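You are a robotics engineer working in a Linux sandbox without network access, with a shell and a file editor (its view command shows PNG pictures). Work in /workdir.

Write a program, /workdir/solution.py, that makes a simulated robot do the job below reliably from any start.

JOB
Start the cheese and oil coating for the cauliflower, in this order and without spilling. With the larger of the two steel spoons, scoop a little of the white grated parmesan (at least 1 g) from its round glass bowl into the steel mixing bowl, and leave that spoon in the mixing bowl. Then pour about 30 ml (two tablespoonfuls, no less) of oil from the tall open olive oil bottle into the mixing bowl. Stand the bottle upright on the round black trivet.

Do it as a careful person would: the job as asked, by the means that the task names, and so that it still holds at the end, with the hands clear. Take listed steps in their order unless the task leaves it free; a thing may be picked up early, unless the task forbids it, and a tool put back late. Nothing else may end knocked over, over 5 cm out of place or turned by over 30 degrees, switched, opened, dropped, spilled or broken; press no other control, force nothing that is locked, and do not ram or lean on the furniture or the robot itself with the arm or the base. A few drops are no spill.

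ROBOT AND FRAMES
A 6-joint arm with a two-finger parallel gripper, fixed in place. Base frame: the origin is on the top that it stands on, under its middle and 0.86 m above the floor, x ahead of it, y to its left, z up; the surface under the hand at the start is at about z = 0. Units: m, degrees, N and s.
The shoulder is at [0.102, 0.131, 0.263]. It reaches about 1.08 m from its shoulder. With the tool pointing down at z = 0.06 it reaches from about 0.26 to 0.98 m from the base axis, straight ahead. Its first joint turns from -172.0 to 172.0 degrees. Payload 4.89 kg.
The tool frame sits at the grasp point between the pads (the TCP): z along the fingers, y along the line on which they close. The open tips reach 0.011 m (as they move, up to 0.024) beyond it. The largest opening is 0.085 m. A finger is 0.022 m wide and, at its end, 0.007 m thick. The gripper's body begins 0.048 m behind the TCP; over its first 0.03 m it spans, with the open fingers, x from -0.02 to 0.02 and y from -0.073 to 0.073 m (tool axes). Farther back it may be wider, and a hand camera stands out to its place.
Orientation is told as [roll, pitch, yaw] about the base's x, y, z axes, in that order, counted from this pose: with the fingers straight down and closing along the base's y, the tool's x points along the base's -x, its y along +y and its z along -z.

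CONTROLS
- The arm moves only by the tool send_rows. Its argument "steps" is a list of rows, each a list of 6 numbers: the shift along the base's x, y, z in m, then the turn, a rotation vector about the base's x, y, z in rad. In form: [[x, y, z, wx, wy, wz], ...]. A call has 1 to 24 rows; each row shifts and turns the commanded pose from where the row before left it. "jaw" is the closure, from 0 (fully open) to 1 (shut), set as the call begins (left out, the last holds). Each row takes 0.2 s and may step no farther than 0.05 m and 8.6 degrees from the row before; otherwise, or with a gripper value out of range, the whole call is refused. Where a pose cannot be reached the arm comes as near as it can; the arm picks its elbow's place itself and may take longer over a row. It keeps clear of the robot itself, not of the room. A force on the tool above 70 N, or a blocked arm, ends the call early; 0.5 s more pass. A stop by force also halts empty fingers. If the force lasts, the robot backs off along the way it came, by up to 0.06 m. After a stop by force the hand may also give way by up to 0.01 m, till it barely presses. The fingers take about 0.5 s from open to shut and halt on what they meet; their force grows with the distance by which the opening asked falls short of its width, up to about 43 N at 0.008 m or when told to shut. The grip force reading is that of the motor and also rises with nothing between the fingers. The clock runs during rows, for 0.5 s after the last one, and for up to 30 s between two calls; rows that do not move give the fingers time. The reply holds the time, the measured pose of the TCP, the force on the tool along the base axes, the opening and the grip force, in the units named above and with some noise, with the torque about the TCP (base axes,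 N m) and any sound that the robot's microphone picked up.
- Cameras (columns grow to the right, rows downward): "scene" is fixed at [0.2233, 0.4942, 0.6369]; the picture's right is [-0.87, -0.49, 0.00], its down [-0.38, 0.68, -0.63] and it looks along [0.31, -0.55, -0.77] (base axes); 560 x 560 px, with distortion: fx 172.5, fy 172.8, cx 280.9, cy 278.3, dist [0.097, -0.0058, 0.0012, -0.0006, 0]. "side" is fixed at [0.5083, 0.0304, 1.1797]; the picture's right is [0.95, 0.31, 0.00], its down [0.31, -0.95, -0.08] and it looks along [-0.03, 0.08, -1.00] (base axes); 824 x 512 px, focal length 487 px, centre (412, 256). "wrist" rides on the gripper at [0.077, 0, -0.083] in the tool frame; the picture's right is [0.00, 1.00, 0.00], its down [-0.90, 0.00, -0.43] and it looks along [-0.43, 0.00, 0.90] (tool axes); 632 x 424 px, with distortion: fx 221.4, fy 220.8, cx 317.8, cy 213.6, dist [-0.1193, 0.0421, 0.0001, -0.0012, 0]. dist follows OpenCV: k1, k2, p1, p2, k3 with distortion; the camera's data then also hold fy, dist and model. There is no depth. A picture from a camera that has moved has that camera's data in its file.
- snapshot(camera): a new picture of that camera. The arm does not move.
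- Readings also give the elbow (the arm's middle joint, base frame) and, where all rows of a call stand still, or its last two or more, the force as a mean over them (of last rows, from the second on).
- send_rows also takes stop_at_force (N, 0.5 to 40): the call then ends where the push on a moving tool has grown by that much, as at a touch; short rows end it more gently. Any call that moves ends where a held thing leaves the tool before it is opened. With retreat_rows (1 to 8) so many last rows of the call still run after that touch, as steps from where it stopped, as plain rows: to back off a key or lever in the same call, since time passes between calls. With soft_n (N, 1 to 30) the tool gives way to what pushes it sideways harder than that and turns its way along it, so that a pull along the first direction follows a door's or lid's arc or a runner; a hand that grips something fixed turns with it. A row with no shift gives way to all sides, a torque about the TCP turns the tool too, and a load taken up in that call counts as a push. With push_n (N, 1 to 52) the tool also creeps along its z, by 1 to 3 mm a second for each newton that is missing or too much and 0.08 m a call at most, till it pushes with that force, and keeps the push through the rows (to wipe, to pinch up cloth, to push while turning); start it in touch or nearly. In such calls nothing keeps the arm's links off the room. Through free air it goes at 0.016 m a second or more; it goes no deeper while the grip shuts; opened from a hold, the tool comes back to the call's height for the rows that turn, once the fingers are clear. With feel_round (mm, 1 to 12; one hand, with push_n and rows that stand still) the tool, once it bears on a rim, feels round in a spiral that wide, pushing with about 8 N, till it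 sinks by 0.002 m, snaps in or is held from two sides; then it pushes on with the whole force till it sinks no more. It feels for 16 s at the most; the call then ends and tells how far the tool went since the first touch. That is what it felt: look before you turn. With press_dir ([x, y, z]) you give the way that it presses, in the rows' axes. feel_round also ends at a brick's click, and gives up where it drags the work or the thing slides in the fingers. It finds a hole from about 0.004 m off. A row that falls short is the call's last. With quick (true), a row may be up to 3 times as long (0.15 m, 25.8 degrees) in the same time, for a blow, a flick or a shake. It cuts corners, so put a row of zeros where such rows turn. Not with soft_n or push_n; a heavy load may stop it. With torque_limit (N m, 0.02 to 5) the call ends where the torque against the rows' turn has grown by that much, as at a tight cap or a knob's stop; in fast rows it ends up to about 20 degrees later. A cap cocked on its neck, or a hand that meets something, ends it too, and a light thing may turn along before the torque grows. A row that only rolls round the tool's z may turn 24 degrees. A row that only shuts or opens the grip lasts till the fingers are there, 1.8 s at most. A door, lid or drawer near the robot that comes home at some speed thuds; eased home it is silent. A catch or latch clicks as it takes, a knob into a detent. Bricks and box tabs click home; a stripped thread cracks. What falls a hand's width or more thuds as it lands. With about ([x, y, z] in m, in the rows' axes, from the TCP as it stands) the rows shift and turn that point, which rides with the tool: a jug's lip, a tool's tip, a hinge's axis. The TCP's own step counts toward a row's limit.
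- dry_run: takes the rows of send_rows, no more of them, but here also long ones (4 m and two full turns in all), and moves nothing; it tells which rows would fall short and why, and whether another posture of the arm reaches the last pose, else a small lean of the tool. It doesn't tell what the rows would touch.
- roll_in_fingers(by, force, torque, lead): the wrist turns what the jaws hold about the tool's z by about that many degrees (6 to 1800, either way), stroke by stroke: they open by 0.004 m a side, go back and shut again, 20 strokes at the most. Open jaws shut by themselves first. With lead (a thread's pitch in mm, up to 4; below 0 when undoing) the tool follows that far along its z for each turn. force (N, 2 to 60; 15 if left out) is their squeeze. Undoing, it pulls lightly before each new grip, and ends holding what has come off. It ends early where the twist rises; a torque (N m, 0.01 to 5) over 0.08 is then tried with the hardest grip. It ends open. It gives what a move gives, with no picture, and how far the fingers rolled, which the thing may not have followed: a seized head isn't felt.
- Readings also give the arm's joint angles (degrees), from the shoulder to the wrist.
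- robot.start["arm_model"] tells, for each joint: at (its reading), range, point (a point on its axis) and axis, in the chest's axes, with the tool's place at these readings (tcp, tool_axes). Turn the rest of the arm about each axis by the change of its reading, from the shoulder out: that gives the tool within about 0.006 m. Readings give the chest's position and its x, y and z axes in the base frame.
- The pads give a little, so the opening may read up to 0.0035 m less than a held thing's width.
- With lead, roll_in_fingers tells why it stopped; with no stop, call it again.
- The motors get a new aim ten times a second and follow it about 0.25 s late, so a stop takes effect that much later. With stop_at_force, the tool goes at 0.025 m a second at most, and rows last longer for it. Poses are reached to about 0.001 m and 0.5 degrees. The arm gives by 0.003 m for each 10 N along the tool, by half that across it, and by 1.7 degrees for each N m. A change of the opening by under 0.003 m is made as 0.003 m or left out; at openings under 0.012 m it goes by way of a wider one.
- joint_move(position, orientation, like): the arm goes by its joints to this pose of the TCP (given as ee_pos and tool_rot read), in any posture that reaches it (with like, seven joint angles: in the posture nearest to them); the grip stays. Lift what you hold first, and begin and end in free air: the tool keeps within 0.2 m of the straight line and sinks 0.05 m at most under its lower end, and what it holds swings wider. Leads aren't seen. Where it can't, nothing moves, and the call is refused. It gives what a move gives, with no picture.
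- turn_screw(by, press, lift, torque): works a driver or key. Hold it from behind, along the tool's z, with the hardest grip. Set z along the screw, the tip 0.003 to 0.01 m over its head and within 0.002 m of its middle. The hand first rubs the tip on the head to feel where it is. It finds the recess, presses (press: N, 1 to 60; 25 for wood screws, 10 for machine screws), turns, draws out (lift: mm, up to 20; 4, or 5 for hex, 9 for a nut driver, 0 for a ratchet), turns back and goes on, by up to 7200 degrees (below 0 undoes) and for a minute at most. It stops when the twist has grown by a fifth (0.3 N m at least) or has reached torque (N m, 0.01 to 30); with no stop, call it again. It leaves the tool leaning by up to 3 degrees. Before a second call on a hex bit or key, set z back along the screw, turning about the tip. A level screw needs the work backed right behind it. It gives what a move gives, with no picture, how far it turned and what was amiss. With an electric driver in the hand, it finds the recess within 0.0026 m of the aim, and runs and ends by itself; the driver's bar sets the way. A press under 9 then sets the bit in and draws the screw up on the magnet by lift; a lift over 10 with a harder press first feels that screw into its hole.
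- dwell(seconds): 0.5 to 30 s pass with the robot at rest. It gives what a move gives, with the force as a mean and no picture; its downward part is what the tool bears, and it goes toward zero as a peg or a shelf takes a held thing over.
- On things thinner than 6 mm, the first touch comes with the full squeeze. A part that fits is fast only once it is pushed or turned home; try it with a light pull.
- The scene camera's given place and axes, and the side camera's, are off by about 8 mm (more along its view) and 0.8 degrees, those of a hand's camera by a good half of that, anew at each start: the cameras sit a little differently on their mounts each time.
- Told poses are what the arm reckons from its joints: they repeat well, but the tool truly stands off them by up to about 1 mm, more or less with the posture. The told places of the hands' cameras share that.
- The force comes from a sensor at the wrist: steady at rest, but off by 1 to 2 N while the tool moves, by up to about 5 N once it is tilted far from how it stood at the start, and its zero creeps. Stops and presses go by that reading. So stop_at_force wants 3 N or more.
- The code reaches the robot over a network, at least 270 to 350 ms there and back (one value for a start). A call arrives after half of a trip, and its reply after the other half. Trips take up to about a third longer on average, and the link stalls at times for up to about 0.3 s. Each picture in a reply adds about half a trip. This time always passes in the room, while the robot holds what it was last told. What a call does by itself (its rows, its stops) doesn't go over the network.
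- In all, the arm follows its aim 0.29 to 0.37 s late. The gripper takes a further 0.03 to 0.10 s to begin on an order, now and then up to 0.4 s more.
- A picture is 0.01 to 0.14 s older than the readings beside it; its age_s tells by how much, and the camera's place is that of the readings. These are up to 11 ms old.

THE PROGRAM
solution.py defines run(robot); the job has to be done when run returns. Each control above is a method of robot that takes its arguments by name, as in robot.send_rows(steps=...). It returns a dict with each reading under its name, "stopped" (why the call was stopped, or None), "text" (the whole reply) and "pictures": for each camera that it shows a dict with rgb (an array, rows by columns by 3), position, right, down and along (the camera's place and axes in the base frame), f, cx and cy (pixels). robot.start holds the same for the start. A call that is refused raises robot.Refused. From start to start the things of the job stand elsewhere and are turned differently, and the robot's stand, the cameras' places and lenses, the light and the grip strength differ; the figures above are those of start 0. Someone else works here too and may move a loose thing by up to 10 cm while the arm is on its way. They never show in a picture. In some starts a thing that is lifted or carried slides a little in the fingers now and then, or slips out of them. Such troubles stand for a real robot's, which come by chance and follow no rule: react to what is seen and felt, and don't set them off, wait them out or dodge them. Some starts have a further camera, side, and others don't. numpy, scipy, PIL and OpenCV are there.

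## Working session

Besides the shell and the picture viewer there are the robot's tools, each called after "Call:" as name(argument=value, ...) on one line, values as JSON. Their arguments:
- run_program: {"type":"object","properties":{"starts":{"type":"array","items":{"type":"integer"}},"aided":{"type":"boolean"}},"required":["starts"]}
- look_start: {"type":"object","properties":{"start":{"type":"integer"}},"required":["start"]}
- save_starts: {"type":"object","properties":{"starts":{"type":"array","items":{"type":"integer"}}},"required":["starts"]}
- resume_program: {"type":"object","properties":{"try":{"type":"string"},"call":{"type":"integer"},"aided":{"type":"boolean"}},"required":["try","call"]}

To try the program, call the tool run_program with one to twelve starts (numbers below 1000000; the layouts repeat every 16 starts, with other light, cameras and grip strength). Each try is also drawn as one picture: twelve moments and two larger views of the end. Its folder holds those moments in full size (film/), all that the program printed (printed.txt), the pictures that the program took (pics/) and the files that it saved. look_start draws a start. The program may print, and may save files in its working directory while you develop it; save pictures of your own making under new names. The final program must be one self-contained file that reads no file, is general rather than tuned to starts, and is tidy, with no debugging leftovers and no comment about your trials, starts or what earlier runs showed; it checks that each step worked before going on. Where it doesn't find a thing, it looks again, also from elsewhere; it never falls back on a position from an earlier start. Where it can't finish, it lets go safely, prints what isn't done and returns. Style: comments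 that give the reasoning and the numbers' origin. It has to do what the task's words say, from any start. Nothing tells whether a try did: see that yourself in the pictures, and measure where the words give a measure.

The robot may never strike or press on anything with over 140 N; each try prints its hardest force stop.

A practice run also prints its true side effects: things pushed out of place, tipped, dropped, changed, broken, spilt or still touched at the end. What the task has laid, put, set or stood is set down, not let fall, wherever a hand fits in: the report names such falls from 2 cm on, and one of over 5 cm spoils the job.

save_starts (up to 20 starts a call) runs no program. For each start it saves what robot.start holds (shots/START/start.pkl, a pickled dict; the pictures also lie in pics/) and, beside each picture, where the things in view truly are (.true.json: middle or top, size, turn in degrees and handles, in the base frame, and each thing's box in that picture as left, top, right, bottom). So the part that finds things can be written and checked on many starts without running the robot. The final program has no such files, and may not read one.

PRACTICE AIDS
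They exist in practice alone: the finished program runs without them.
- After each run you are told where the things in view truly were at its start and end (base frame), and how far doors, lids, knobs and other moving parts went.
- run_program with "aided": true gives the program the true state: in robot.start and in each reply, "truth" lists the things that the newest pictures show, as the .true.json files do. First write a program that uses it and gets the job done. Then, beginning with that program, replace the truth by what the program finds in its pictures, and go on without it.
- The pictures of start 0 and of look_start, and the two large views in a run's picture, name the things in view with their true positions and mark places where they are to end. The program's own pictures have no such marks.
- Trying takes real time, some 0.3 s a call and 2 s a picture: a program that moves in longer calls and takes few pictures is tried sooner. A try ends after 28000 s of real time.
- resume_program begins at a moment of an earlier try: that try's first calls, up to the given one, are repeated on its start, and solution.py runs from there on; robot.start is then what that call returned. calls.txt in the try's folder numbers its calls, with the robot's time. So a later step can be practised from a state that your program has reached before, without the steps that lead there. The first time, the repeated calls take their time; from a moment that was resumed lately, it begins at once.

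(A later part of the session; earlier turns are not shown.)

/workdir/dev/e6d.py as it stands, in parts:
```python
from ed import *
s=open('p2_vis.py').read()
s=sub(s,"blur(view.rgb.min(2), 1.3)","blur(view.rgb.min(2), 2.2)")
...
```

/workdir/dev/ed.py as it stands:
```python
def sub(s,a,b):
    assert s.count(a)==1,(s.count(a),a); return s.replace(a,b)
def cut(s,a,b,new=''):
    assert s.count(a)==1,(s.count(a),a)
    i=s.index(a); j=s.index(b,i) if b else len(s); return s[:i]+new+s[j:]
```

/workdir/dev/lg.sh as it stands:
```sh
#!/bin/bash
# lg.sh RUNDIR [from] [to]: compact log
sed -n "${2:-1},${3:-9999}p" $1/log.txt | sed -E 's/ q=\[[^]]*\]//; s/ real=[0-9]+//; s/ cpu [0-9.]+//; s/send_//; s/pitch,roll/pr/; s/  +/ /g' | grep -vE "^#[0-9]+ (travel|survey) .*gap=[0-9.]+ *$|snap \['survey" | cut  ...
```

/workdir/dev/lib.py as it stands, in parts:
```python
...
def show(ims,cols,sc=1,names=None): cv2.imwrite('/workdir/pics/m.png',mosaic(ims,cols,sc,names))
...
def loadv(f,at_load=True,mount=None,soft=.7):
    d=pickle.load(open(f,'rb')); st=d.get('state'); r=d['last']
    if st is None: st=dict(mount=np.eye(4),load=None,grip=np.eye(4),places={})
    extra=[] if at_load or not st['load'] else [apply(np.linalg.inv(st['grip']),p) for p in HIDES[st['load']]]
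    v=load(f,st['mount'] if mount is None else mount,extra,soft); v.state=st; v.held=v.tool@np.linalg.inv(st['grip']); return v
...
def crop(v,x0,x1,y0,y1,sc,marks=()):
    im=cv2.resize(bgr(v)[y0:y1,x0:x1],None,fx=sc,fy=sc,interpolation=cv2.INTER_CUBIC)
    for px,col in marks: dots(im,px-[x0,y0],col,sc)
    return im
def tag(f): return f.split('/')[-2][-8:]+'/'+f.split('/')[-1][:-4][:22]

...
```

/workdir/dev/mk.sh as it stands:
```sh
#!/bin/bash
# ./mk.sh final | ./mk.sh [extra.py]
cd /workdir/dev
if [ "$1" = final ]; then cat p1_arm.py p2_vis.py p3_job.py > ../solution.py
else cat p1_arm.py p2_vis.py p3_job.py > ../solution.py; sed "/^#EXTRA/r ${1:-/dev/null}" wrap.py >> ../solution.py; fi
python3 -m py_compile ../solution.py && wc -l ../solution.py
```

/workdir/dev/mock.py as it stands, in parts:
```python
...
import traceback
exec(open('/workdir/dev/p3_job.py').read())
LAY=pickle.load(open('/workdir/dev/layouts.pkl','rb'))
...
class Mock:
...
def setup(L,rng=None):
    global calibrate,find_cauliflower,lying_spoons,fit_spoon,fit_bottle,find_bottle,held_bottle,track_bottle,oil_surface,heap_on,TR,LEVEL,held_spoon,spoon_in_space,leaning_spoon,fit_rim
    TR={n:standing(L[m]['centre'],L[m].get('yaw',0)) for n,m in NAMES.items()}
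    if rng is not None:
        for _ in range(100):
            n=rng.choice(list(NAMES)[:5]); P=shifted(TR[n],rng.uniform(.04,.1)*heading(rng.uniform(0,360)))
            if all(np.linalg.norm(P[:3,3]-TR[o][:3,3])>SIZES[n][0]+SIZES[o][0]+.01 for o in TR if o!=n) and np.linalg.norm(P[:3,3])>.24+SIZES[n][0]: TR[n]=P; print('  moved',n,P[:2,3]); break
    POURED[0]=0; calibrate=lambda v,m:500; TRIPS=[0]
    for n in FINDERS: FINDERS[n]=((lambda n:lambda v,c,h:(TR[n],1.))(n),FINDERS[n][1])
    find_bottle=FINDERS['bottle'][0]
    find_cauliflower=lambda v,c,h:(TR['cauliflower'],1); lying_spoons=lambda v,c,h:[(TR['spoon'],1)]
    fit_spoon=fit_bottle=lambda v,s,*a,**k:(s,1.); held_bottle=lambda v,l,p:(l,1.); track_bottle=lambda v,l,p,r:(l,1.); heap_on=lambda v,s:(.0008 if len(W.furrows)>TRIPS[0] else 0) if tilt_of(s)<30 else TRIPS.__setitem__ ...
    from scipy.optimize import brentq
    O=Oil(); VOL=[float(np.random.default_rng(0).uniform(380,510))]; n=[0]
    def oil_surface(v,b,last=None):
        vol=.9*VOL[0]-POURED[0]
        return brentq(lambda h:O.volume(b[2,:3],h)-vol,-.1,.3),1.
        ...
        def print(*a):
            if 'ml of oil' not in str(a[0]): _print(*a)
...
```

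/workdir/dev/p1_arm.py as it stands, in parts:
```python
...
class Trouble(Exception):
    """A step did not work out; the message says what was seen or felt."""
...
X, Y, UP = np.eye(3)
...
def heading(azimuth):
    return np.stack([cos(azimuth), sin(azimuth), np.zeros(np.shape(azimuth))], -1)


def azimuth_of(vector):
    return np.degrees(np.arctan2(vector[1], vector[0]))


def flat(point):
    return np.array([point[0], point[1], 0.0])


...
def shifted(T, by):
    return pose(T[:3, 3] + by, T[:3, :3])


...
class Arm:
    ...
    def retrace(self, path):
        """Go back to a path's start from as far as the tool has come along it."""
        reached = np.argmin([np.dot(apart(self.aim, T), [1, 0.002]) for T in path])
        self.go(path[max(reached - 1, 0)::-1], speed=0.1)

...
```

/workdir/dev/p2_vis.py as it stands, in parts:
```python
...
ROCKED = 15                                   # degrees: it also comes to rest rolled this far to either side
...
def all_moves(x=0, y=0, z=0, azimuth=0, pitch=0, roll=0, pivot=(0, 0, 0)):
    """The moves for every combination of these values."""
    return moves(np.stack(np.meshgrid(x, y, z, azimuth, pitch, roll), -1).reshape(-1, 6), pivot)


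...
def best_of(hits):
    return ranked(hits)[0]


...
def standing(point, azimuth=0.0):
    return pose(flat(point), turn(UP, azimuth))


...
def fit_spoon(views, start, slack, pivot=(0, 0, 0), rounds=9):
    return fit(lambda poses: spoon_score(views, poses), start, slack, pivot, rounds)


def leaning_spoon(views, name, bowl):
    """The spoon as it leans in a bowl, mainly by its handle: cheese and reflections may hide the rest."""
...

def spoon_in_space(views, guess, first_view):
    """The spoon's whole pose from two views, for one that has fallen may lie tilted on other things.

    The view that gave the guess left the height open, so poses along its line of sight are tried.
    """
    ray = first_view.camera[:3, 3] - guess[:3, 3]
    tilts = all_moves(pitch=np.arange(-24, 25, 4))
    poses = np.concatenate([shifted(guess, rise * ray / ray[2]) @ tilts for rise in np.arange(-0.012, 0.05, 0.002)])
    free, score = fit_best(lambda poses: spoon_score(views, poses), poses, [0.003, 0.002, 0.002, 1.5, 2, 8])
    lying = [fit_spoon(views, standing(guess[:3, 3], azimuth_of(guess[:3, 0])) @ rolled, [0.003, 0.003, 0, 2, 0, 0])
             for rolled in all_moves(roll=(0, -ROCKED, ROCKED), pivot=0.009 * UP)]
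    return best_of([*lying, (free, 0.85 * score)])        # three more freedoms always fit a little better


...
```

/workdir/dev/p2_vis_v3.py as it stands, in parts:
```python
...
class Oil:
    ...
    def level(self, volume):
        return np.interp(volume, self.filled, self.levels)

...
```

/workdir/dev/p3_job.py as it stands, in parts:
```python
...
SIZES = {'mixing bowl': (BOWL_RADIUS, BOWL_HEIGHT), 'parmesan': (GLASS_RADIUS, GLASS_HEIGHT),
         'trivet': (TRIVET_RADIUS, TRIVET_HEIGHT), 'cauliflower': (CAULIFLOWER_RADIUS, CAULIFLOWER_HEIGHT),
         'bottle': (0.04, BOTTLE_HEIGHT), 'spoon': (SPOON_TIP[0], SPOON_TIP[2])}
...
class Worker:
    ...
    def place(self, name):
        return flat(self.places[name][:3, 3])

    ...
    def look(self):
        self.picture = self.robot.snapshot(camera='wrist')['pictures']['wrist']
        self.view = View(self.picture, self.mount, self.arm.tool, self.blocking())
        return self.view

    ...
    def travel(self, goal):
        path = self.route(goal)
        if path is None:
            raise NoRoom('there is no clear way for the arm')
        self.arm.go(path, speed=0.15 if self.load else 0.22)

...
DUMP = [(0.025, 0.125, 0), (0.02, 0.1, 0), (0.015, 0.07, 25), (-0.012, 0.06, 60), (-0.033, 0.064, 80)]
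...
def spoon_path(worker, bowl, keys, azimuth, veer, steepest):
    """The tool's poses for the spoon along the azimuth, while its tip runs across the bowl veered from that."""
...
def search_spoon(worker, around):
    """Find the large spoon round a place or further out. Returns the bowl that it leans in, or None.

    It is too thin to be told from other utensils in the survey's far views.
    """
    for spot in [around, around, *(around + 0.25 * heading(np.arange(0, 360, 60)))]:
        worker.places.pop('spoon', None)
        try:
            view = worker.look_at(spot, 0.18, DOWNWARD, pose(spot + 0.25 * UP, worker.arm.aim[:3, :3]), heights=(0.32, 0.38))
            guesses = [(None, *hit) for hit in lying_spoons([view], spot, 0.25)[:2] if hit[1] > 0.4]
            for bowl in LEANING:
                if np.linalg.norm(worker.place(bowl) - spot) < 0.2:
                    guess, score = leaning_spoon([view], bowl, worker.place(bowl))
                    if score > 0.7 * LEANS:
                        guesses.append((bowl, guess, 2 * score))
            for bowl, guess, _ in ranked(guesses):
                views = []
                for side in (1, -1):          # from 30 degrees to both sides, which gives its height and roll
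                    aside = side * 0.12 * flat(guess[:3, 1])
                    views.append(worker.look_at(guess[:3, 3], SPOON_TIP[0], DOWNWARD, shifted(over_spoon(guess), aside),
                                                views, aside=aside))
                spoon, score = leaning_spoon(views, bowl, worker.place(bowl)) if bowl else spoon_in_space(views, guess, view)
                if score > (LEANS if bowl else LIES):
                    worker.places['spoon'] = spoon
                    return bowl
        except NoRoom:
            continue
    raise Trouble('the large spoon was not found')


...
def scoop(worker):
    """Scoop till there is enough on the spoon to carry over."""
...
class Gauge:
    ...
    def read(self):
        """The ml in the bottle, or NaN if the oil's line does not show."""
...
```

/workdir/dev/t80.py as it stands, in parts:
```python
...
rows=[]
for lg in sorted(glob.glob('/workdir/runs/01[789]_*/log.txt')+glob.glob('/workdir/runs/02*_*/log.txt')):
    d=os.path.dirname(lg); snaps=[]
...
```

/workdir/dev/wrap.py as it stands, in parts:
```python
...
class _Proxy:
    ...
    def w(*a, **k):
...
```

```bash
cd /workdir/runs; for d in 024_*; do echo "$d: $(grep -E "spoon_in_space|GRAMS|CHEESE|PRINT|choose \(" $d/log.txt | sed -E 's/.*spoon_in_space ([0-9.]+).*err=(\[.*\]).*pitch,roll ([^ ]*).*/S\1\2\3/; s/ *GRAMS ([0-9.]+) off ([0-9.]+) mm ([0-9.]+) deg/g\1@\3/; s/ *CHEESE /C/; s/PRINT Trying again: (...........).*/!\1/; s/ *choose \((.*)\) room (.*)/(\1)/' | tr -d ' ' | uniq | tr '\n' ' ')"; done
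```

```text
024_start304: S0.28[11-2]0,-1/0 g0.41@0.8 PRINTTryingagain:injected S0.29[04-5]3,-2/4 g0.00@3.8 (120,0,90) !theheldth S0.29[-120]0,0/0 g0.49@1.9 (120,0,90) g0.00@5.9 (120,0,90) g0.00@6.0 g2.38@1.6 (270,0,0,10) (np.float64(-45.81981309615038),1,0) (100,0,80) g2.42@7.9 (110,0,80) g2.50@10.2 g0.63@10.4 g0.73@10.8 C1.77 
024_start305: S0.26[0-20]0,0/0 g0.00@0.7 (80,0,90) g0.00@4.3 (80,0,90) g0.00@5.1 g2.75@4.1 (270,0,0,10) (np.float64(-96.0904547123747),1,0) (50,0,80) g4.12@3.5 (0,0,80) g3.62@4.1 g0.48@4.5 g0.45@4.5 C3.17 
024_start306: S0.16[9435814]-1,-27/0 S0.17[131233-5]10,2/0 S0.13[9733928]-14,32/0 S0.10[21934847]-10,-14/0 S0.39[000]0,0/0 PRINTTryingagain:injected S0.32[-1-1-1]0,-14/14 g0.00@0.9 (70,0,90) g0.00@0.8 (220,0,90) g0.00@1.6 g3.10@2.4 (270,0,0,10) (np.float64(-26.78894092928853),-1,0) (210,0,80) g2.96@2.7 (230,0,80) g3.22@2.2 g0.00@1.4 C3.22 
024_start307: S0.42[-100]0,0/0 g0.00@0.3 PRINTTryingagain:injected S0.41[010]0,0/4 g0.00@0.9 (260,0,90) g0.00@0.9 (260,0,90) g0.00@1.6 g1.62@3.4 (0,0,0,10) (np.float64(5.773817910949475),1,0) (200,0,80) g0.92@2.4 (200,0,80) g3.61@2.7 g0.00@1.4 C3.61 
024_start308: S0.32[020]0,0/0 g0.00@1.3 (120,0,90) g0.00@1.5 (120,0,90) g0.00@1.2 g2.27@0.6 (270,0,0,10) (np.float64(-61.45111153720488),1,0) (60,0,80) g2.41@0.4 (60,0,80) g2.31@0.6 g0.00@0.5 C2.31 
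024_start309: S0.38[-1-10]0,0/0 PRINTTryingagain:injected S0.40[-1-10]-0,15/17 g0.00@1.3 (120,0,90) g0.00@1.8 (120,0,90) g0.00@1.9 g2.24@2.9 (0,0,0,10) (np.float64(-46.69121858387746),1,0) (70,0,80) g2.11@2.3 (60,0,80) g2.28@2.4 g0.00@2.7 C2.28 
024_start310: S0.37[000]-0,-15/0 g0.00@3.8 PRINTTryingagain:injected S0.39[-100]-1,15/17 g0.00@1.8 (120,0,90) g0.00@2.2 (120,0,90) g0.00@2.2 g3.22@0.9 (270,0,0,10) (np.float64(-49.92402296024765),1,0) (60,0,80) g3.22@0.8 (60,0,80) g3.81@1.3 g0.05@1.8 C3.81 
024_start311: S0.36[010]0,0/0 g0.00@0.5 (220,0,90) g0.00@0.9 (220,0,90) g0.00@0.3 g2.76@5.4 (270,14,0,10) (np.float64(-43.10184028399162),1,0) (120,0,80) g3.03@2.8 (60,0,80) g2.79@2.5 g0.00@1.9 C2.79 
024_start312: S0.32[0-10]-0,15/0 PRINTTryingagain:injected S0.30[000]-0,15/17 g0.00@1.5 (90,0,90) g0.00@1.7 (90,0,90) g0.00@2.8 g2.25@0.5 (270,0,0,10) (np.float64(3.5976296654270437),-1,0) (160,0,80) g2.42@1.7 (170,0,80) g2.04@2.1 g0.00@2.1 C2.04 
024_start313: S0.33[-100]0,0/0 g0.00@1.0 PRINTTryingagain:injected S0.28[-110]0,0/4 g0.00@0.7 (220,0,90) g0.00@0.8 (220,0,90) g0.00@0.4 g1.75@2.0 (270,0,0,10) (np.float64(-25.96874676278251),1,0) (170,0,80) g1.72@1.0 (110,0,80) g2.06@1.4 g0.00@3.7 C2.06 
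024_start314: S0.32[0-10]0,0/0 g0.40@38.9 !thespoons !theheldth S0.31[00-1]0,15/17 g0.00@1.3 (80,0,90) !theheldth S0.31[-1-10]-0,15/17 g0.00@0.7 (80,0,90) g0.00@1.7 (80,0,90) g0.00@2.2 g3.90@1.5 (270,0,0,10) (np.float64(-101.14831214765567),1,0) (20,0,80) g3.98@2.5 (20,0,80) g3.77@1.3 g0.00@0.9 C3.77 
024_start315: S0.41[-110]0,0/0 PRINTTryingagain:injected S0.34[-110]-0,15/17 g0.00@1.0 (220,0,90) g0.00@4.9 (220,0,90) g0.00@5.3 g1.69@2.2 (0,-14,0.012,10) (np.float64(-33.25126488387625),-1,0) (220,0,80) g1.95@1.9 (230,0,80) g1.94@3.4 g0.00@5.1 C1.94 
```

```bash
cd /workdir/dev; cat bowlpics.py; python3 bowlpics.py 024
```

```text
from lib import *
import re
ims=[];nm=[]
for d in files(sys.argv[1]+'_start*'):
    fs=sorted(glob.glob(d+'/v*locate-leave*'))
    if not fs: continue
    v=loadv(fs[-1]); c=flat(v.state['places']['mixing bowl'][:3,3]); g=level_grid(c+.008*UP,.045,.0003)[::-1]
    ims.append(read(v.rgb,v.pixels(g))[:,:,::-1].astype(np.uint8).copy()); nm.append(d.split('start')[-1]+' '+','.join(re.findall(r'CHEESE (\S+)',open(d+'/log.txt').read())))
show(ims,4,1,nm)
```

View /workdir/pics/m.png

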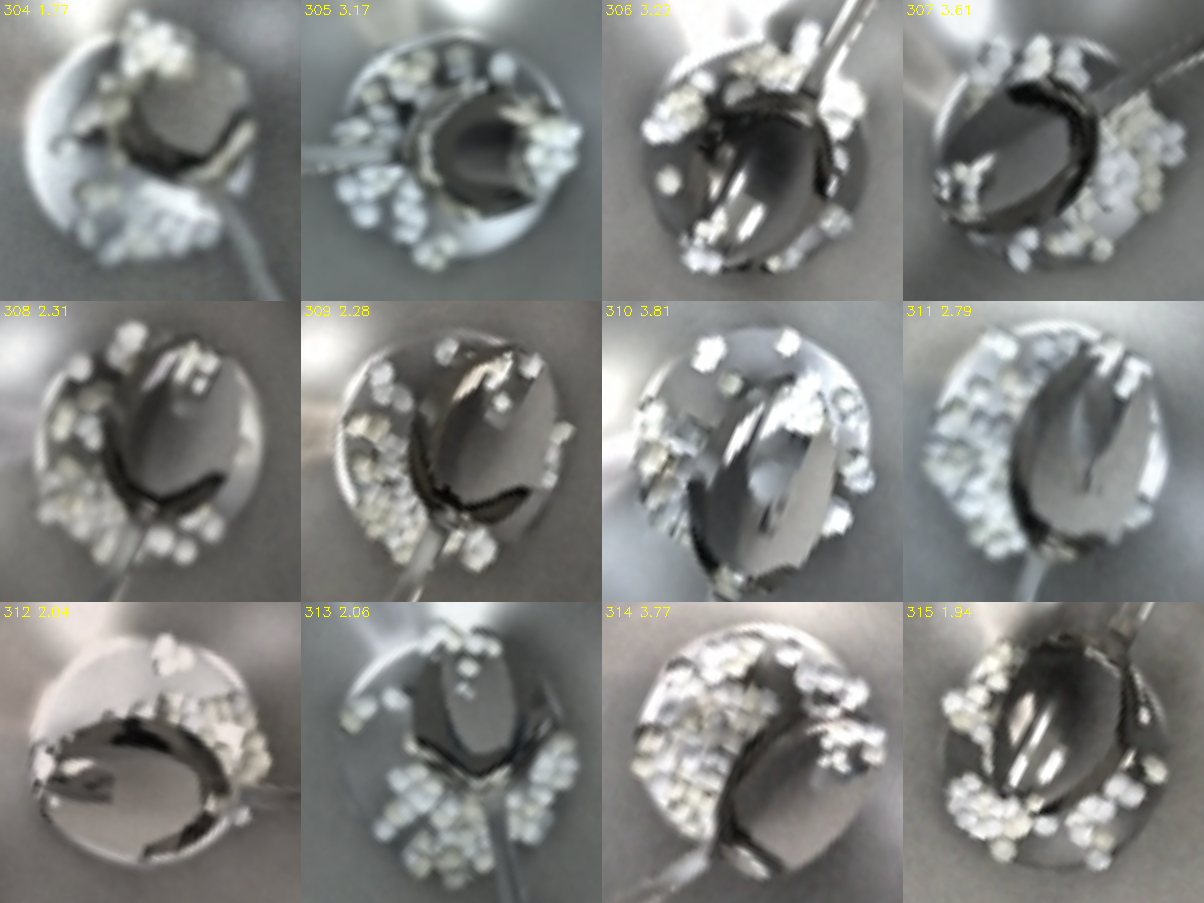

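```bash
cd /workdir/dev; sed -i "s#sorted(glob.glob('/workdir/runs/01\[789\]_\*/log.txt')+glob.glob('/workdir/runs/02\*_\*/log.txt'))#sorted(glob.glob('/workdir/runs/024_*/log.txt'))#" t80.py; python3 t80.py
```

```text
23
024_start304 [28, 31] 0 [0.28 0.24 0.24] ratio 0.87 [ 27. -31.]
024_start304 [55, 58] 4 [0.27 0.23 0.27] ratio 0.99 [ 29. -30.]
024_start304 [78, 81] 0 [0.29 0.23 0.26] ratio 0.87 [ 24. -31.]
024_start305 [29, 32] 0 [0.26 0.2  0.19] ratio 0.75 [ 40. -38.]
024_start306 [71, 74] 0 [0.39 0.3  0.33] ratio 0.84 [ 33. -23.]
024_start306 [92, 95] 14 [0.24 0.35 0.22] ratio 1.47 [ 35. -31.]
024_start307 [48, 51] 0 [0.42 0.36 0.27] ratio 0.85 [ 28. -30.]
024_start307 [75, 78] 4 [0.41 0.34 0.28] ratio 0.82 [ 27. -31.]
024_start308 [29, 32] 0 [0.32 0.29 0.25] ratio 0.91 [ 32. -38.]
024_start309 [30, 33] 0 [0.38 0.29 0.26] ratio 0.76 [ 26. -33.]
024_start309 [51, 54] 17 [0.28 0.22 0.4 ] ratio 1.41 [ 30. -32.]
024_start310 [29, 32] 0 [0.4  0.39 0.25] ratio 0.97 [ 38. -31.]
024_start310 [56, 59] 17 [0.33 0.3  0.42] ratio 1.27 [ 37. -32.]
024_start311 [29, 32] 0 [0.36 0.28 0.31] ratio 0.85 [ 24. -29.]
024_start312 [29, 32] 0 [0.31 0.23 0.32] ratio 1.03 [ 39. -33.]
024_start312 [50, 53] 17 [0.26 0.23 0.34] ratio 1.29 [ 18. -39.]
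024_start313 [29, 32] 0 [0.34 0.23 0.27] ratio 0.82 [ 31. -44.]
024_start313 [56, 59] 4 [0.28 0.21 0.25] ratio 0.89 [ 31. -41.]
024_start314 [29, 32] 0 [0.32 0.3  0.28] ratio 0.92 [ 37. -24.]
024_start314 [54, 57] 17 [0.3  0.25 0.31] ratio 1.03 [ 24. -36.]
024_start314 [85, 88] 17 [0.26 0.27 0.33] ratio 1.27 [ 26. -29.]
024_start315 [29, 32] 0 [0.41 0.34 0.28] ratio 0.83 [ 31. -35.]
024_start315 [50, 53] 17 [0.29 0.24 0.35] ratio 1.21 [ 30. -40.]
```

```bash
cd /workdir/dev; cat x5.py; python3 - <<'EOF'
from ed import *
s=open('p2_vis.py').read()
s=sub(s,"def spoon_in_space(views, guess, first_view):","def spoon_in_space(views, guess, first_view, handled):")
s=sub(s,"""so poses along its line of sight are tried.
    \"\"\"""","""so poses along its line of sight are tried.
    A spoon that was laid out lies flat as a rule, so unless it has been handled, a roll must show plainly.
    \"\"\"""")
s=sub(s,"""    lying = [fit_spoon(views, standing(guess[:3, 3], azimuth_of(guess[:3, 0])) @ rolled, [0.003, 0.003, 0, 2, 0, 0])
             for rolled in all_moves(roll=(0, -ROCKED, ROCKED), pivot=0.009 * UP)]
    return best_of([*lying, (free, 0.85 * score)])        # three more freedoms always fit a little better
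""","""    level, *rolled = [fit_spoon(views, standing(guess[:3, 3], azimuth_of(guess[:3, 0])) @ roll, [0.003, 0.003, 0, 2, 0, 0])
                      for roll in all_moves(roll=(0, -ROCKED, ROCKED), pivot=0.009 * UP)]
    other, score = best_of([*rolled, (free, 0.85 * score)])       # three more freedoms always fit a little better
    return (other, score) if score > (1.0 if handled else 1.13) * level[1] else level
""")
open('p2_vis.py','w').write(s)
s=open('p3_job.py').read()
s=sub(s,"""                spoon, score = leaning_spoon(views, bowl, worker.place(bowl)) if bowl else spoon_in_space(views, guess, view)
""","""                spoon, score = (leaning_spoon(views, bowl, worker.place(bowl)) if bowl
                                else spoon_in_space(views, guess, view, 'spoon' in worker.homes))
""")
open('p3_job.py','w').write(s)
s=open('mock.py').read()
s=sub(s,"spoon_in_space=lambda v,g,f:","spoon_in_space=lambda v,g,f,h:")
open('mock.py','w').write(s)
EOF
grep -n "^LIES\|^HELD\|LIES" p2_vis.py; grep -h "g of\|spil" ../runs/023_start29[58]/printed.txt | head
```

```text
add_cheese = lambda w: None
_pour = pour
def pour(w, oil):
    SIZES['real'] = SIZES['mixing bowl']; w.places['real'] = w.places['mixing bowl']; w.places['mixing bowl'] = w.places['trivet']
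    w.still_there = lambda n: True
    global come_to_pour
    def come_to_pour(w):
        way = plan_pour(w); w.travel(tilting(w, way, [0])[0]); return way
    try: _pour(w, oil)
    finally:
        w.places['mixing bowl'] = w.places.pop('real'); print('measured', round(oil.poured, 1))
    raise Trouble('done')
604:LIES, LEANS, HELD, STANDS, RIM_SHOWS, OIL_SHOWS = 0.22, 0.34, 0.24, 0.27, 0.25, 0.3
```

```bash
cd /workdir/dev; python3 - <<'EOF'
from ed import *
s=open('p3_job.py').read()
s=sub(s,"    for spot in [around, around, *(around + 0.25 * heading(np.arange(0, 360, 60)))]:","    for count, spot in enumerate([around, around, *(around + 0.25 * heading(np.arange(0, 360, 60)))]):")
s=sub(s,"""                for side in (1, -1):          # from 30 degrees to both sides, which gives its height and roll
                    aside = side * 0.12 * flat(guess[:3, 1])
""","""                for side in (1, -1):          # from 20 or 30 degrees to both sides, which gives its height and roll
                    aside = side * (0.075 if count % 2 else 0.12) * flat(guess[:3, 1])
""")
open('p3_job.py','w').write(s)
EOF
cat > x7.py <<'EOF'
ENOUGH = 4.0
_tip7 = tip_out
def tip_out(w):
    real = w.places['mixing bowl']; SIZES['real'] = SIZES['mixing bowl']; w.places['real'] = real; w.places['mixing bowl'] = w.places['trivet']
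    w.still_there = lambda n: True; w.locate = lambda n, near, a=None: (w.travel(shifted(near, .05 * UP)), w.look())
    try:
        way = _tip7(w); w.arm.retrace(spoon_path(w, 'mixing bowl', DUMP, *way))
    finally:
        w.places['mixing bowl'] = w.places.pop('real'); del w.still_there, w.locate
    return way
def spoon_over(w):
    steps = []
    while w.cheese < ENOUGH:
        scoop(w); tip_out(w); steps.append(round(w.cheese, 2))
    print('estimated', steps); raise Trouble('done')
EOF
./mk.sh x7.py; grep -E "lying_spoons|snap|spoon_in" ../runs/024_start306/log.txt | sed -n '8,40p' | cut -c1-130
```

```text
1911 ../solution.py
#22 snap ['survey', '_run_module_as_main']
#26 snap ['search_spoon', 'add_cheese']
    lying_spoons 0.38 [ 0.478 -0.602  0.   ] err=[-66  24   0] yaw -22/-9.0 pitch,roll 0,0/0 cpu 1.2
    lying_spoons 0.34 [ 0.541 -0.254  0.   ] err=[ -3 372   0] yaw -20/-9.0 pitch,roll 0,0/0 cpu 1.2
#29 snap ['search_spoon', 'add_cheese']
    lying_spoons 0.36 [ 0.542 -0.252  0.   ] err=[ -2 374   0] yaw -22/-9.0 pitch,roll 0,0/0 cpu 1.2
    lying_spoons 0.34 [ 0.569 -0.645  0.   ] err=[ 25 -19   0] yaw 13/-9.0 pitch,roll 0,0/0 cpu 1.2
#32 snap ['search_spoon', 'add_cheese']
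    lying_spoons 0.29 [ 0.64  -0.278  0.   ] err=[ 96 348   0] yaw 137/-9.0 pitch,roll 0,0/0 cpu 1.2
    lying_spoons 0.25 [ 0.721 -0.75   0.   ] err=[ 177 -124    0] yaw -89/-9.0 pitch,roll 0,0/0 cpu 1.2
#35 snap ['search_spoon', 'add_cheese']
    lying_spoons 0.45 [ 0.628 -0.272  0.   ] err=[ 84 354   0] yaw -58/-9.0 pitch,roll 0,0/0 cpu 1.2
    lying_spoons 0.43 [ 0.676 -0.389  0.   ] err=[132 237   0] yaw 102/-9.0 pitch,roll 0,0/0 cpu 1.2
#39 snap ['search_spoon', 'add_cheese']
#42 snap ['search_spoon', 'add_cheese']
    spoon_in_space 0.16 [ 0.634 -0.271  0.015] err=[ 94 358  14] yaw -58/-9.0 pitch,roll -1,-27/0 cpu 1.5
#46 snap ['search_spoon', 'add_cheese']
#49 snap ['search_spoon', 'add_cheese']
    spoon_in_space 0.17 [ 0.675 -0.394 -0.005] err=[131 233  -5] yaw 105/-9.0 pitch,roll 10,2/0 cpu 1.5
#52 snap ['search_spoon', 'add_cheese']
    lying_spoons 0.52 [ 0.648 -0.289  0.   ] err=[104 337   0] yaw 155/-9.0 pitch,roll 0,0/0 cpu 1.2
    lying_spoons 0.46 [ 0.793 -0.279  0.   ] err=[249 347   0] yaw -161/-9.0 pitch,roll 0,0/0 cpu 1.2
#55 snap ['search_spoon', 'add_cheese']
#58 snap ['search_spoon', 'add_cheese']
    spoon_in_space 0.13 [ 0.637 -0.291  0.03 ] err=[ 97 339  28] yaw 154/-9.0 pitch,roll -14,32/0 cpu 1.5
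#61 snap ['search_spoon', 'add_cheese']
#64 snap ['search_spoon', 'add_cheese']
    spoon_in_space 0.10 [ 0.761 -0.277  0.048] err=[219 348  47] yaw -163/-9.0 pitch,roll -10,-14/0 cpu 1.5
#67 snap ['search_spoon', 'add_cheese']
    lying_spoons 0.69 [ 0.545 -0.622  0.   ] err=[1 4 0] yaw -9/-9.0 pitch,roll 0,0/0 cpu 1.3
    lying_spoons 0.41 [ 0.539 -0.24   0.   ] err=[ -5 386   0] yaw 107/-9.0 pitch,roll 0,0/0 cpu 1.3
#71 snap ['search_spoon', 'add_cheese']
#74 snap ['search_spoon', 'add_cheese']
```

Call:
run_program(starts=[316,317,318,319,320,321,322,323], aided=true)

```text
start 316: the program ran to its end; ended at 347 s after 183 calls; force stops 0; side effects: spilled 4 ml or g; something was spilt; picture: runs/025_start316/film.png
truly, at the start (base frame, m): spoon middle [0.68, 0.001, 0.009], turned -23.0 degrees; parmesan bowl middle [0.188, 0.353, 0.022], turned 1.0 degrees; small mixing bowl middle [0.391, -0.103, 0.039], turned 122.0 degrees; olive oil bottle middle [0.852, 0.194, 0.144], turned -104.0 degrees; trivet middle [0.66, 0.19, 0.009], turned 0.0 degrees; seasoning dish middle [0.468, 0.132, 0.012], turned -1.0 degrees
truly, at the end (base frame, m): spoon middle [0.647, 0.049, 0.009], turned 164.0 degrees; parmesan bowl middle [0.188, 0.353, 0.022], turned 1.0 degrees; small mixing bowl middle [0.391, -0.103, 0.039], turned 122.0 degrees; olive oil bottle middle [0.852, 0.194, 0.144], turned -104.0 degrees; trivet middle [0.66, 0.19, 0.009], turned 0.0 degrees; teaspoon middle [0.83, 0.125, 0.007], turned 4.0 degrees; seasoning dish middle [0.468, 0.132, 0.012], turned -1.0 degrees; lid middle [0.86, -0.05, 0.01], turned 0.0 degrees; garlic dish middle [0.587, 0.326, 0.012], turned -3.0 degrees; pepper dish middle [0.348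, 0.138, 0.012], turned 0.0 degrees; whisk middle [0.965, 0.23, 0.023], turned 92.0 degrees; glass oil cup middle [0.451, 0.328, 0.022], turned 0.0 degrees; pastry brush middle [1.035, 0.22, 0.006], turned 88.0 degrees; salt dish middle [0.24, 0.14, 0.012], turned -1.0 degrees; butter pat middle [0.335, 0.332, 0.016]
truly, parts that move: dial turns from 0 (shut) to 355 (open) degrees: 0 at the start, 0 to 0 on the way, 0 at the end
Trying again: the fingers shut to 0 mm, which is not the spoon
estimated [np.float64(2.4), np.float64(3.44), np.float64(5.09)]
Stopped: done. Not done: spoon left in the bowl, oil into the bowl, bottle on the trivet.

start 317: the program ran to its end; ended at 213 s after 107 calls; force stops 0; side effects: spilled 3 ml or g; something was spilt; picture: runs/025_start317/film.png
truly, at the start (base frame, m): spoon middle [0.357, -0.52, 0.009], turned -136.0 degrees; parmesan bowl middle [0.386, 0.109, 0.022], turned -42.0 degrees; small mixing bowl middle [0.208, -0.311, 0.039], turned 166.0 degrees; olive oil bottle middle [0.751, -0.423, 0.144], turned -43.0 degrees; trivet middle [0.521, -0.364, 0.009], turned 49.0 degrees
truly, at the end (base frame, m): spoon middle [0.357, -0.52, 0.009], turned 43.0 degrees; parmesan bowl middle [0.386, 0.109, 0.022], turned -42.0 degrees; small mixing bowl middle [0.208, -0.311, 0.039], turned 166.0 degrees; olive oil bottle middle [0.751, -0.423, 0.144], turned -43.0 degrees; trivet middle [0.521, -0.364, 0.009], turned 49.0 degrees; lid middle [0.573, -0.643, 0.01], turned -45.0 degrees; seasoning dish middle [0.424, -0.238, 0.012], turned -46.0 degrees; teaspoon middle [0.675, -0.498, 0.007], turned -41.0 degrees; pepper dish middle [0.344, -0.149, 0.012], turned -45.0 degrees
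truly, parts that move: dial turns from 0 (shut) to 355 (open) degrees: 0 at the start, 0 to 0 on the way, 0 at the end
estimated [np.float64(3.95), np.float64(6.37)]
Stopped: done. Not done: spoon left in the bowl, oil into the bowl, bottle on the trivet.

start 318: the program ran to its end; ended at 91 s after 51 calls; force stops 0; side effects: none; picture: runs/025_start318/film.png
truly, at the start (base frame, m): spoon middle [0.688, -0.581, 0.009], turned 139.0 degrees; parmesan bowl middle [0.695, -0.073, 0.022], turned -45.0 degrees; small mixing bowl middle [0.458, -0.516, 0.039], turned -142.0 degrees; olive oil bottle middle [0.719, -0.798, 0.144], turned 115.0 degrees; trivet middle [0.919, -0.509, 0.009], turned -45.0 degrees
truly, at the end (base frame, m): spoon middle [0.759, -0.572, 0.009], turned 135.0 degrees; parmesan bowl middle [0.695, -0.073, 0.022], turned -45.0 degrees; small mixing bowl middle [0.458, -0.516, 0.039], turned -142.0 degrees; olive oil bottle middle [0.719, -0.798, 0.144], turned 115.0 degrees; trivet middle [0.919, -0.509, 0.009], turned -45.0 degrees; seasoning dish middle [0.743, -0.415, 0.012], turned -46.0 degrees; garlic dish middle [0.964, -0.361, 0.012], turned -47.0 degrees; pepper dish middle [0.662, -0.325, 0.012], turned -45.0 degrees; glass oil cup middle [0.869, -0.263, 0.022], turned -45.0 degrees; teaspoon middle [0.994, -0.675, 0.007], turned -41.0 degrees; lid middle [0.891, -0.82, 0.01], turned -45.0 degrees; butter pat middle [0.79, -0.178, 0.016]; salt dish middle [0.587, -0.247, 0.012], turned -46.0 degrees; butter bowl middle [0.777, -0.168, 0.021], turned -45.0 degrees; butter pat middle [0.761, -0.168, 0.011]; butter pat middle [0.788, -0.146, 0.022]
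Trying again: the fingers shut to 0 mm, which is not the spoon
Stopped: no pose of the arm has room for the next move. Not done: cheese into the bowl, spoon left in the bowl, oil into the bowl, bottle on the trivet.

start 319: the program ran to its end; ended at 195 s after 100 calls; force stops 0; side effects: something was spilt; picture: runs/025_start319/film.png
truly, at the start (base frame, m): spoon middle [0.603, 0.026, 0.009], turned 27.0 degrees; parmesan bowl middle [0.193, 0.34, 0.022], turned 0.0 degrees; small mixing bowl middle [0.386, -0.054, 0.039], turned -1.0 degrees; olive oil bottle middle [0.863, 0.039, 0.144], turned 17.0 degrees; trivet middle [0.66, 0.19, 0.009], turned 0.0 degrees; glass oil cup middle [0.451, 0.328, 0.022], turned 0.0 degrees; butter pat middle [0.311, 0.354, 0.022]; butter pat middle [0.335, 0.332, 0.016]; butter bowl middle [0.319, 0.33, 0.021], turned 0.0 degrees; butter pat middle [0.307, 0.319, 0.011]; oven glove middle [0.239, 0.571, 0.014], turned 2.0 degrees; garlic dish middle [0.587, 0.326, 0.012], turned -3.0 degrees; potted succulent middle [0.716, 0.598, 0.071], turned 0.0 degrees; pepper dish middle [0.348, 0.138, 0.012], turned 0.0 degrees; seasoning dish middle [0.468, 0.132, 0.012], turned -1.0 degrees
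truly, at the end (base frame, m): spoon middle [0.602, 0.027, 0.009], turned -153.0 degrees; parmesan bowl middle [0.193, 0.34, 0.022], turned 0.0 degrees; small mixing bowl middle [0.387, -0.055, 0.039], turned 0.0 degrees; olive oil bottle middle [0.863, 0.039, 0.144], turned 17.0 degrees; trivet middle [0.66, 0.19, 0.009], turned 0.0 degrees; seasoning dish middle [0.468, 0.132, 0.012], turned -1.0 degrees; teaspoon middle [0.83, 0.125, 0.007], turned 4.0 degrees; lid middle [0.86, -0.05, 0.01], turned 0.0 degrees; pepper dish middle [0.348, 0.138, 0.012], turned 0.0 degrees; garlic dish middle [0.587, 0.326, 0.012], turned -3.0 degrees; glass oil cup middle [0.451, 0.328, 0.022], turned 0.0 degrees; whisk middle [0.965, 0.23, 0.023], turned 92.0 degrees; salt dish middle [0.24, 0.14, 0.012], turned -1.0 degrees; butter pat middle [0.335, 0.332, 0.016]; butter bowl middle [0.319, 0.33, 0.021], turned 0.0 degrees; butter pat middle [0.307, 0.319, 0.011]
truly, parts that move: dial turns from 0 (shut) to 355 (open) degrees: 0 at the start, 0 to 0 on the way, 0 at the end
estimated [np.float64(3.47), np.float64(4.84)]
Stopped: done. Not done: spoon left in the bowl, oil into the bowl, bottle on the trivet.

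start 320: the program ran to its end; ended at 139 s after 72 calls; force stops 0; side effects: something was spilt; picture: runs/025_start320/film.png
truly, at the start (base frame, m): spoon middle [0.63, -0.067, 0.009], turned -167.0 degrees; parmesan bowl middle [0.193, 0.34, 0.022], turned 0.0 degrees; small mixing bowl middle [0.411, -0.087, 0.039], turned -88.0 degrees; olive oil bottle middle [0.868, -0.128, 0.144], turned -15.0 degrees; trivet middle [0.65, 0.171, 0.009], turned -89.0 degrees; seasoning dish middle [0.468, 0.132, 0.012], turned -1.0 degrees; glass oil cup middle [0.451, 0.328, 0.022], turned 0.0 degrees; garlic dish middle [0.587, 0.326, 0.012], turned -3.0 degrees; pepper dish middle [0.348, 0.138, 0.012], turned 0.0 degrees; butter pat middle [0.335, 0.332, 0.016]; butter bowl middle [0.319, 0.33, 0.021], turned 0.0 degrees; butter pat middle [0.307, 0.319, 0.011]; butter pat middle [0.311, 0.354, 0.022]; salt dish middle [0.24, 0.14, 0.012], turned -1.0 degrees
truly, at the end (base frame, m): spoon middle [0.63, -0.066, 0.009], turned -166.0 degrees; parmesan bowl middle [0.193, 0.34, 0.022], turned 0.0 degrees; small mixing bowl middle [0.411, -0.087, 0.039], turned -88.0 degrees; olive oil bottle middle [0.868, -0.128, 0.144], turned -15.0 degrees; trivet middle [0.65, 0.171, 0.009], turned -89.0 degrees; lid middle [0.86, -0.05, 0.01], turned 0.0 degrees; seasoning dish middle [0.468, 0.132, 0.012], turned -1.0 degrees; teaspoon middle [0.83, 0.125, 0.007], turned 4.0 degrees; pepper dish middle [0.348, 0.138, 0.012], turned 0.0 degrees; garlic dish middle [0.587, 0.326, 0.012], turned -3.0 degrees; whisk middle [0.965, 0.23, 0.023], turned 92.0 degrees; glass oil cup middle [0.451, 0.328, 0.022], turned 0.0 degrees
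estimated [np.float64(4.34)]
Stopped: done. Not done: spoon left in the bowl, oil into the bowl, bottle on the trivet.

start 321: the program ran to its end; ended at 149 s after 75 calls; force stops 0; side effects: spilled 4 ml or g; something was spilt; picture: runs/025_start321/film.png
truly, at the start (base frame, m): spoon middle [0.376, -0.484, 0.009], turned -54.0 degrees; parmesan bowl middle [0.377, 0.103, 0.022], turned -45.0 degrees; small mixing bowl middle [0.21, -0.305, 0.039], turned -33.0 degrees; olive oil bottle middle [0.659, -0.671, 0.144], turned -125.0 degrees; trivet middle [0.533, -0.329, 0.009], turned -46.0 degrees; seasoning dish middle [0.424, -0.238, 0.012], turned -46.0 degrees; lid middle [0.573, -0.643, 0.01], turned -45.0 degrees; teaspoon middle [0.675, -0.498, 0.007], turned -41.0 degrees
truly, at the end (base frame, m): spoon middle [0.415, -0.531, 0.009], turned -52.0 degrees; parmesan bowl middle [0.377, 0.103, 0.022], turned -45.0 degrees; small mixing bowl middle [0.21, -0.305, 0.039], turned -33.0 degrees; olive oil bottle middle [0.659, -0.671, 0.144], turned -125.0 degrees; trivet middle [0.533, -0.329, 0.009], turned -46.0 degrees; lid middle [0.573, -0.643, 0.01], turned -45.0 degrees; seasoning dish middle [0.424, -0.238, 0.012], turned -46.0 degrees; teaspoon middle [0.675, -0.498, 0.007], turned -41.0 degrees; pepper dish middle [0.344, -0.149, 0.012], turned -45.0 degrees
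truly, parts that move: dial turns from 0 (shut) to 355 (open) degrees: 0 at the start, 0 to 0 on the way, 0 at the end
estimated [np.float64(5.02)]
Stopped: done. Not done: spoon left in the bowl, oil into the bowl, bottle on the trivet.

start 322: the program ran to its end; ended at 171 s after 86 calls; force stops 0; side effects: spilled 3 ml or g; something was spilt; picture: runs/025_start322/film.png
truly, at the start (base frame, m): spoon middle [0.544, -0.626, 0.009], turned -9.0 degrees; parmesan bowl middle [0.624, -0.003, 0.022], turned -45.0 degrees; small mixing bowl middle [0.457, -0.372, 0.039], turned 106.0 degrees; olive oil bottle middle [0.781, -0.69, 0.144], turned 121.0 degrees; trivet middle [0.779, -0.429, 0.009], turned 46.0 degrees; pepper dish middle [0.591, -0.255, 0.012], turned -45.0 degrees; seasoning dish middle [0.672, -0.344, 0.012], turned -46.0 degrees
truly, at the end (base frame, m): spoon middle [0.543, -0.626, 0.009], turned -8.0 degrees; parmesan bowl middle [0.624, -0.003, 0.022], turned -45.0 degrees; small mixing bowl middle [0.457, -0.372, 0.039], turned 106.0 degrees; olive oil bottle middle [0.781, -0.69, 0.144], turned 121.0 degrees; trivet middle [0.779, -0.429, 0.009], turned 46.0 degrees; seasoning dish middle [0.672, -0.344, 0.012], turned -46.0 degrees; lid middle [0.821, -0.749, 0.01], turned -45.0 degrees; pepper dish middle [0.591, -0.255, 0.012], turned -45.0 degrees; teaspoon middle [0.923, -0.604, 0.007], turned -41.0 degrees
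truly, parts that move: dial turns from 0 (shut) to 355 (open) degrees: 0 at the start, 0 to 0 on the way, 0 at the end
Stopped: there is no clear way for the arm. Not done: cheese into the bowl, spoon left in the bowl, oil into the bowl, bottle on the trivet.

start 323: the program ran to its end; ended at 149 s after 75 calls; force stops 0; side effects: something was spilt; picture: runs/025_start323/film.png
truly, at the start (base frame, m): spoon middle [0.908, -0.067, 0.009], turned -124.0 degrees; parmesan bowl middle [0.493, 0.39, 0.022], turned 0.0 degrees; small mixing bowl middle [0.658, -0.027, 0.039], turned -74.0 degrees; olive oil bottle middle [1.06, 0.032, 0.144], turned 116.0 degrees; trivet middle [0.916, 0.211, 0.009], turned -99.0 degrees
truly, at the end (base frame, m): spoon middle [0.906, -0.066, 0.009], turned -122.0 degrees; parmesan bowl middle [0.493, 0.39, 0.022], turned 0.0 degrees; small mixing bowl middle [0.658, -0.027, 0.039], turned -74.0 degrees; olive oil bottle middle [1.06, 0.032, 0.144], turned 116.0 degrees; trivet middle [0.916, 0.211, 0.009], turned -99.0 degrees; lid middle [1.16, 0.0, 0.01], turned 0.0 degrees; seasoning dish middle [0.768, 0.182, 0.012], turned -1.0 degrees; teaspoon middle [1.13, 0.175, 0.007], turned 4.0 degrees; pepper dish middle [0.648, 0.188, 0.012], turned 0.0 degrees; garlic dish middle [0.887, 0.376, 0.012], turned -3.0 degrees
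truly, parts that move: dial turns from 0 (shut) to 355 (open) degrees: 0 at the start, 0 to 0 on the way, 0 at the end
Stopped: there is no clear way for the arm. Not done: cheese into the bowl, spoon left in the bowl, oil into the bowl, bottle on the trivet.
```

```bash
cd /workdir/dev; ./lg.sh ../runs/025_start318 2>/dev/null | tail -32 | cut -c1-170; for s in 316 317 319 320 321 322 323; do echo "$s: $(grep -E "GRAMS|CHEESE" ../runs/025_start$s/log.txt | sed -E 's/ *GRAMS ([0-9.]+) off ([0-9.]+) mm ([0-9.]+) deg/g\1/; s/ *CHEESE /C/' | tr -d ' ' | tr '\n' ' ')"; done
```

```text
#1 snap ['__init__', '_init2']
 calibrate 362
 find mixing bowl 0.53 [ 0.461 -0.514 0. ] err=[3 2 0] yaw 0/-142.0 pr 0,0/0
 find parmesan 0.36 [ 0.696 -0.073 0. ] err=[1 0 0] yaw 0/-45.0 pr 0,0/0
 find trivet 0.51 [ 0.921 -0.511 0. ] err=[ 2 -2 0] yaw 0/-45.0 pr 0,0/0
 find bottle 1.05 [ 0.721 -0.801 0. ] err=[ 2 -3 0] yaw 31/115.0 pr 0,0/0
 find_cauliflower 0.73 [0.573 0.007 0. ] err=[ -8 -15 1] yaw 0/-45.0 pr 0,0/0
#23 grip 2 t=43.6 p=[0.1704, -0.4699, 0.4299] F=[0.7, -0.17, -0.2] gap=0.0241 
#26 snap ['search_spoon', 'add_cheese']
 lying_spoons 0.81 [ 0.687 -0.581 0. ] err=[-1 0 0] yaw 138/139.0 pr 0,0/0
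 lying_spoons 0.55 [ 0.905 -0.408 0. ] err=[217 173 0] yaw 37/139.0 pr 0,0/0
#29 snap ['search_spoon', 'add_cheese']
#32 snap ['search_spoon', 'add_cheese']
 spoon_in_space 0.31 [ 0.687 -0.581 0. ] err=[-1 0 0] yaw 139/139.0 pr 0,0/0
 choose 0 room 0.110
#36 snap ['grasp_spoon', '<genexpr>']
 fit_spoon 0.42 [ 0.686 -0.58 0. ] err=[-2 1 0] yaw 138/139.0 pr 0,0/0
#37 grasp_spoon 20 t=67.5 p=[0.696, -0.589, 0.0262] F=[0.1, -0.1, 0.0] gap=0.0241 
#38 grip 2 t=69.0 p=[0.696, -0.589, 0.0262] F=[0.11, 0.12, 0.11] gap=0.0 
PRINT Trying again: the fingers shut to 0 mm, which is not the spoon
#39 still_holds 5 t=71.0 p=[0.696, -0.589, 0.0262] F=[0.12, 0.12, 0.15] gap=0.0 
#40 grip 2 t=72.6 p=[0.696, -0.589, 0.0262] F=[0.13, 0.11, 0.12] gap=0.0241 
#41 add_cheese 11 t=75.8 p=[0.6962, -0.5895, 0.1603] F=[0.1, -0.2, -0.7] gap=0.0241 
#44 snap ['search_spoon', 'add_cheese']
 lying_spoons 0.57 [ 0.758 -0.573 0. ] err=[-1 -1 0] yaw 133/135.0 pr 0,0/17
 lying_spoons 0.53 [ 0.909 -0.406 0. ] err=[150 166 0] yaw 36/135.0 pr 0,0/17
#47 snap ['search_spoon', 'add_cheese']
#50 snap ['search_spoon', 'add_cheese']
 spoon_in_space 0.34 [ 0.758 -0.571 0. ] err=[-1 1 0] yaw 130/135.0 pr 0,0/17
PRINT Stopped: no pose of the arm has room for the next move. Not done: cheese into the bowl, spoon left in the bowl, oil into the bowl, bottle on the
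#51 still_holds 5 t=90.9 p=[0.8034, -0.5259, 0.1999] F=[0.36, -0.64, -0.1] gap=0.0241 
mount [3.6203 3.3106 5.4027]
316: g0.00 g0.00 g0.00 g2.50 g2.43 g2.40 g0.00 C2.40 g0.00 g0.00 g0.92 g1.04 g1.04 g0.00 C3.44 g0.00 g0.00 g0.41 g0.41 g0.45 g1.45 g1.51 g1.64 g0.00 C5.09 
317: g0.00 g0.00 g0.00 g4.83 g5.01 g3.95 g0.00 C3.95 g0.00 g0.00 g1.26 g1.80 g2.42 g0.00 C6.37 
319: g0.00 g0.00 g0.00 g3.42 g3.47 g3.47 g0.00 C3.47 g0.00 g0.00 g0.87 g4.02 g1.37 g0.09 C4.84 
320: g0.40 g0.00 g0.00 g3.33 g3.99 g4.34 g0.00 C4.34 
321: g0.00 g0.00 g0.00 g5.04 g4.77 g5.02 g0.00 C5.02 
322: g0.00 g0.00 g0.00 g2.29 g2.61 g2.55 g0.00 C2.55 g0.00 g0.00 g1.00 
323: g0.00 g0.00 g0.00 g3.09 
```

```bash
cd /workdir/dev; cat > t81.py <<'EOF'
from lib import *
ims=[];nm=[]
for s in (316,317,319,320,321,322,323):
    d='/workdir/runs/025_start%d'%s
    fs=sorted(glob.glob(d+'/v*tip_out*.pkl'))
    if not fs: continue
    v=loadv(fs[-1]); ims.append(crop(v,168,468,60,360,1.3)); nm.append(tag(fs[-1]))
show(ims,4,1,nm)
EOF
python3 t81.py
```

```text
(no output)
```

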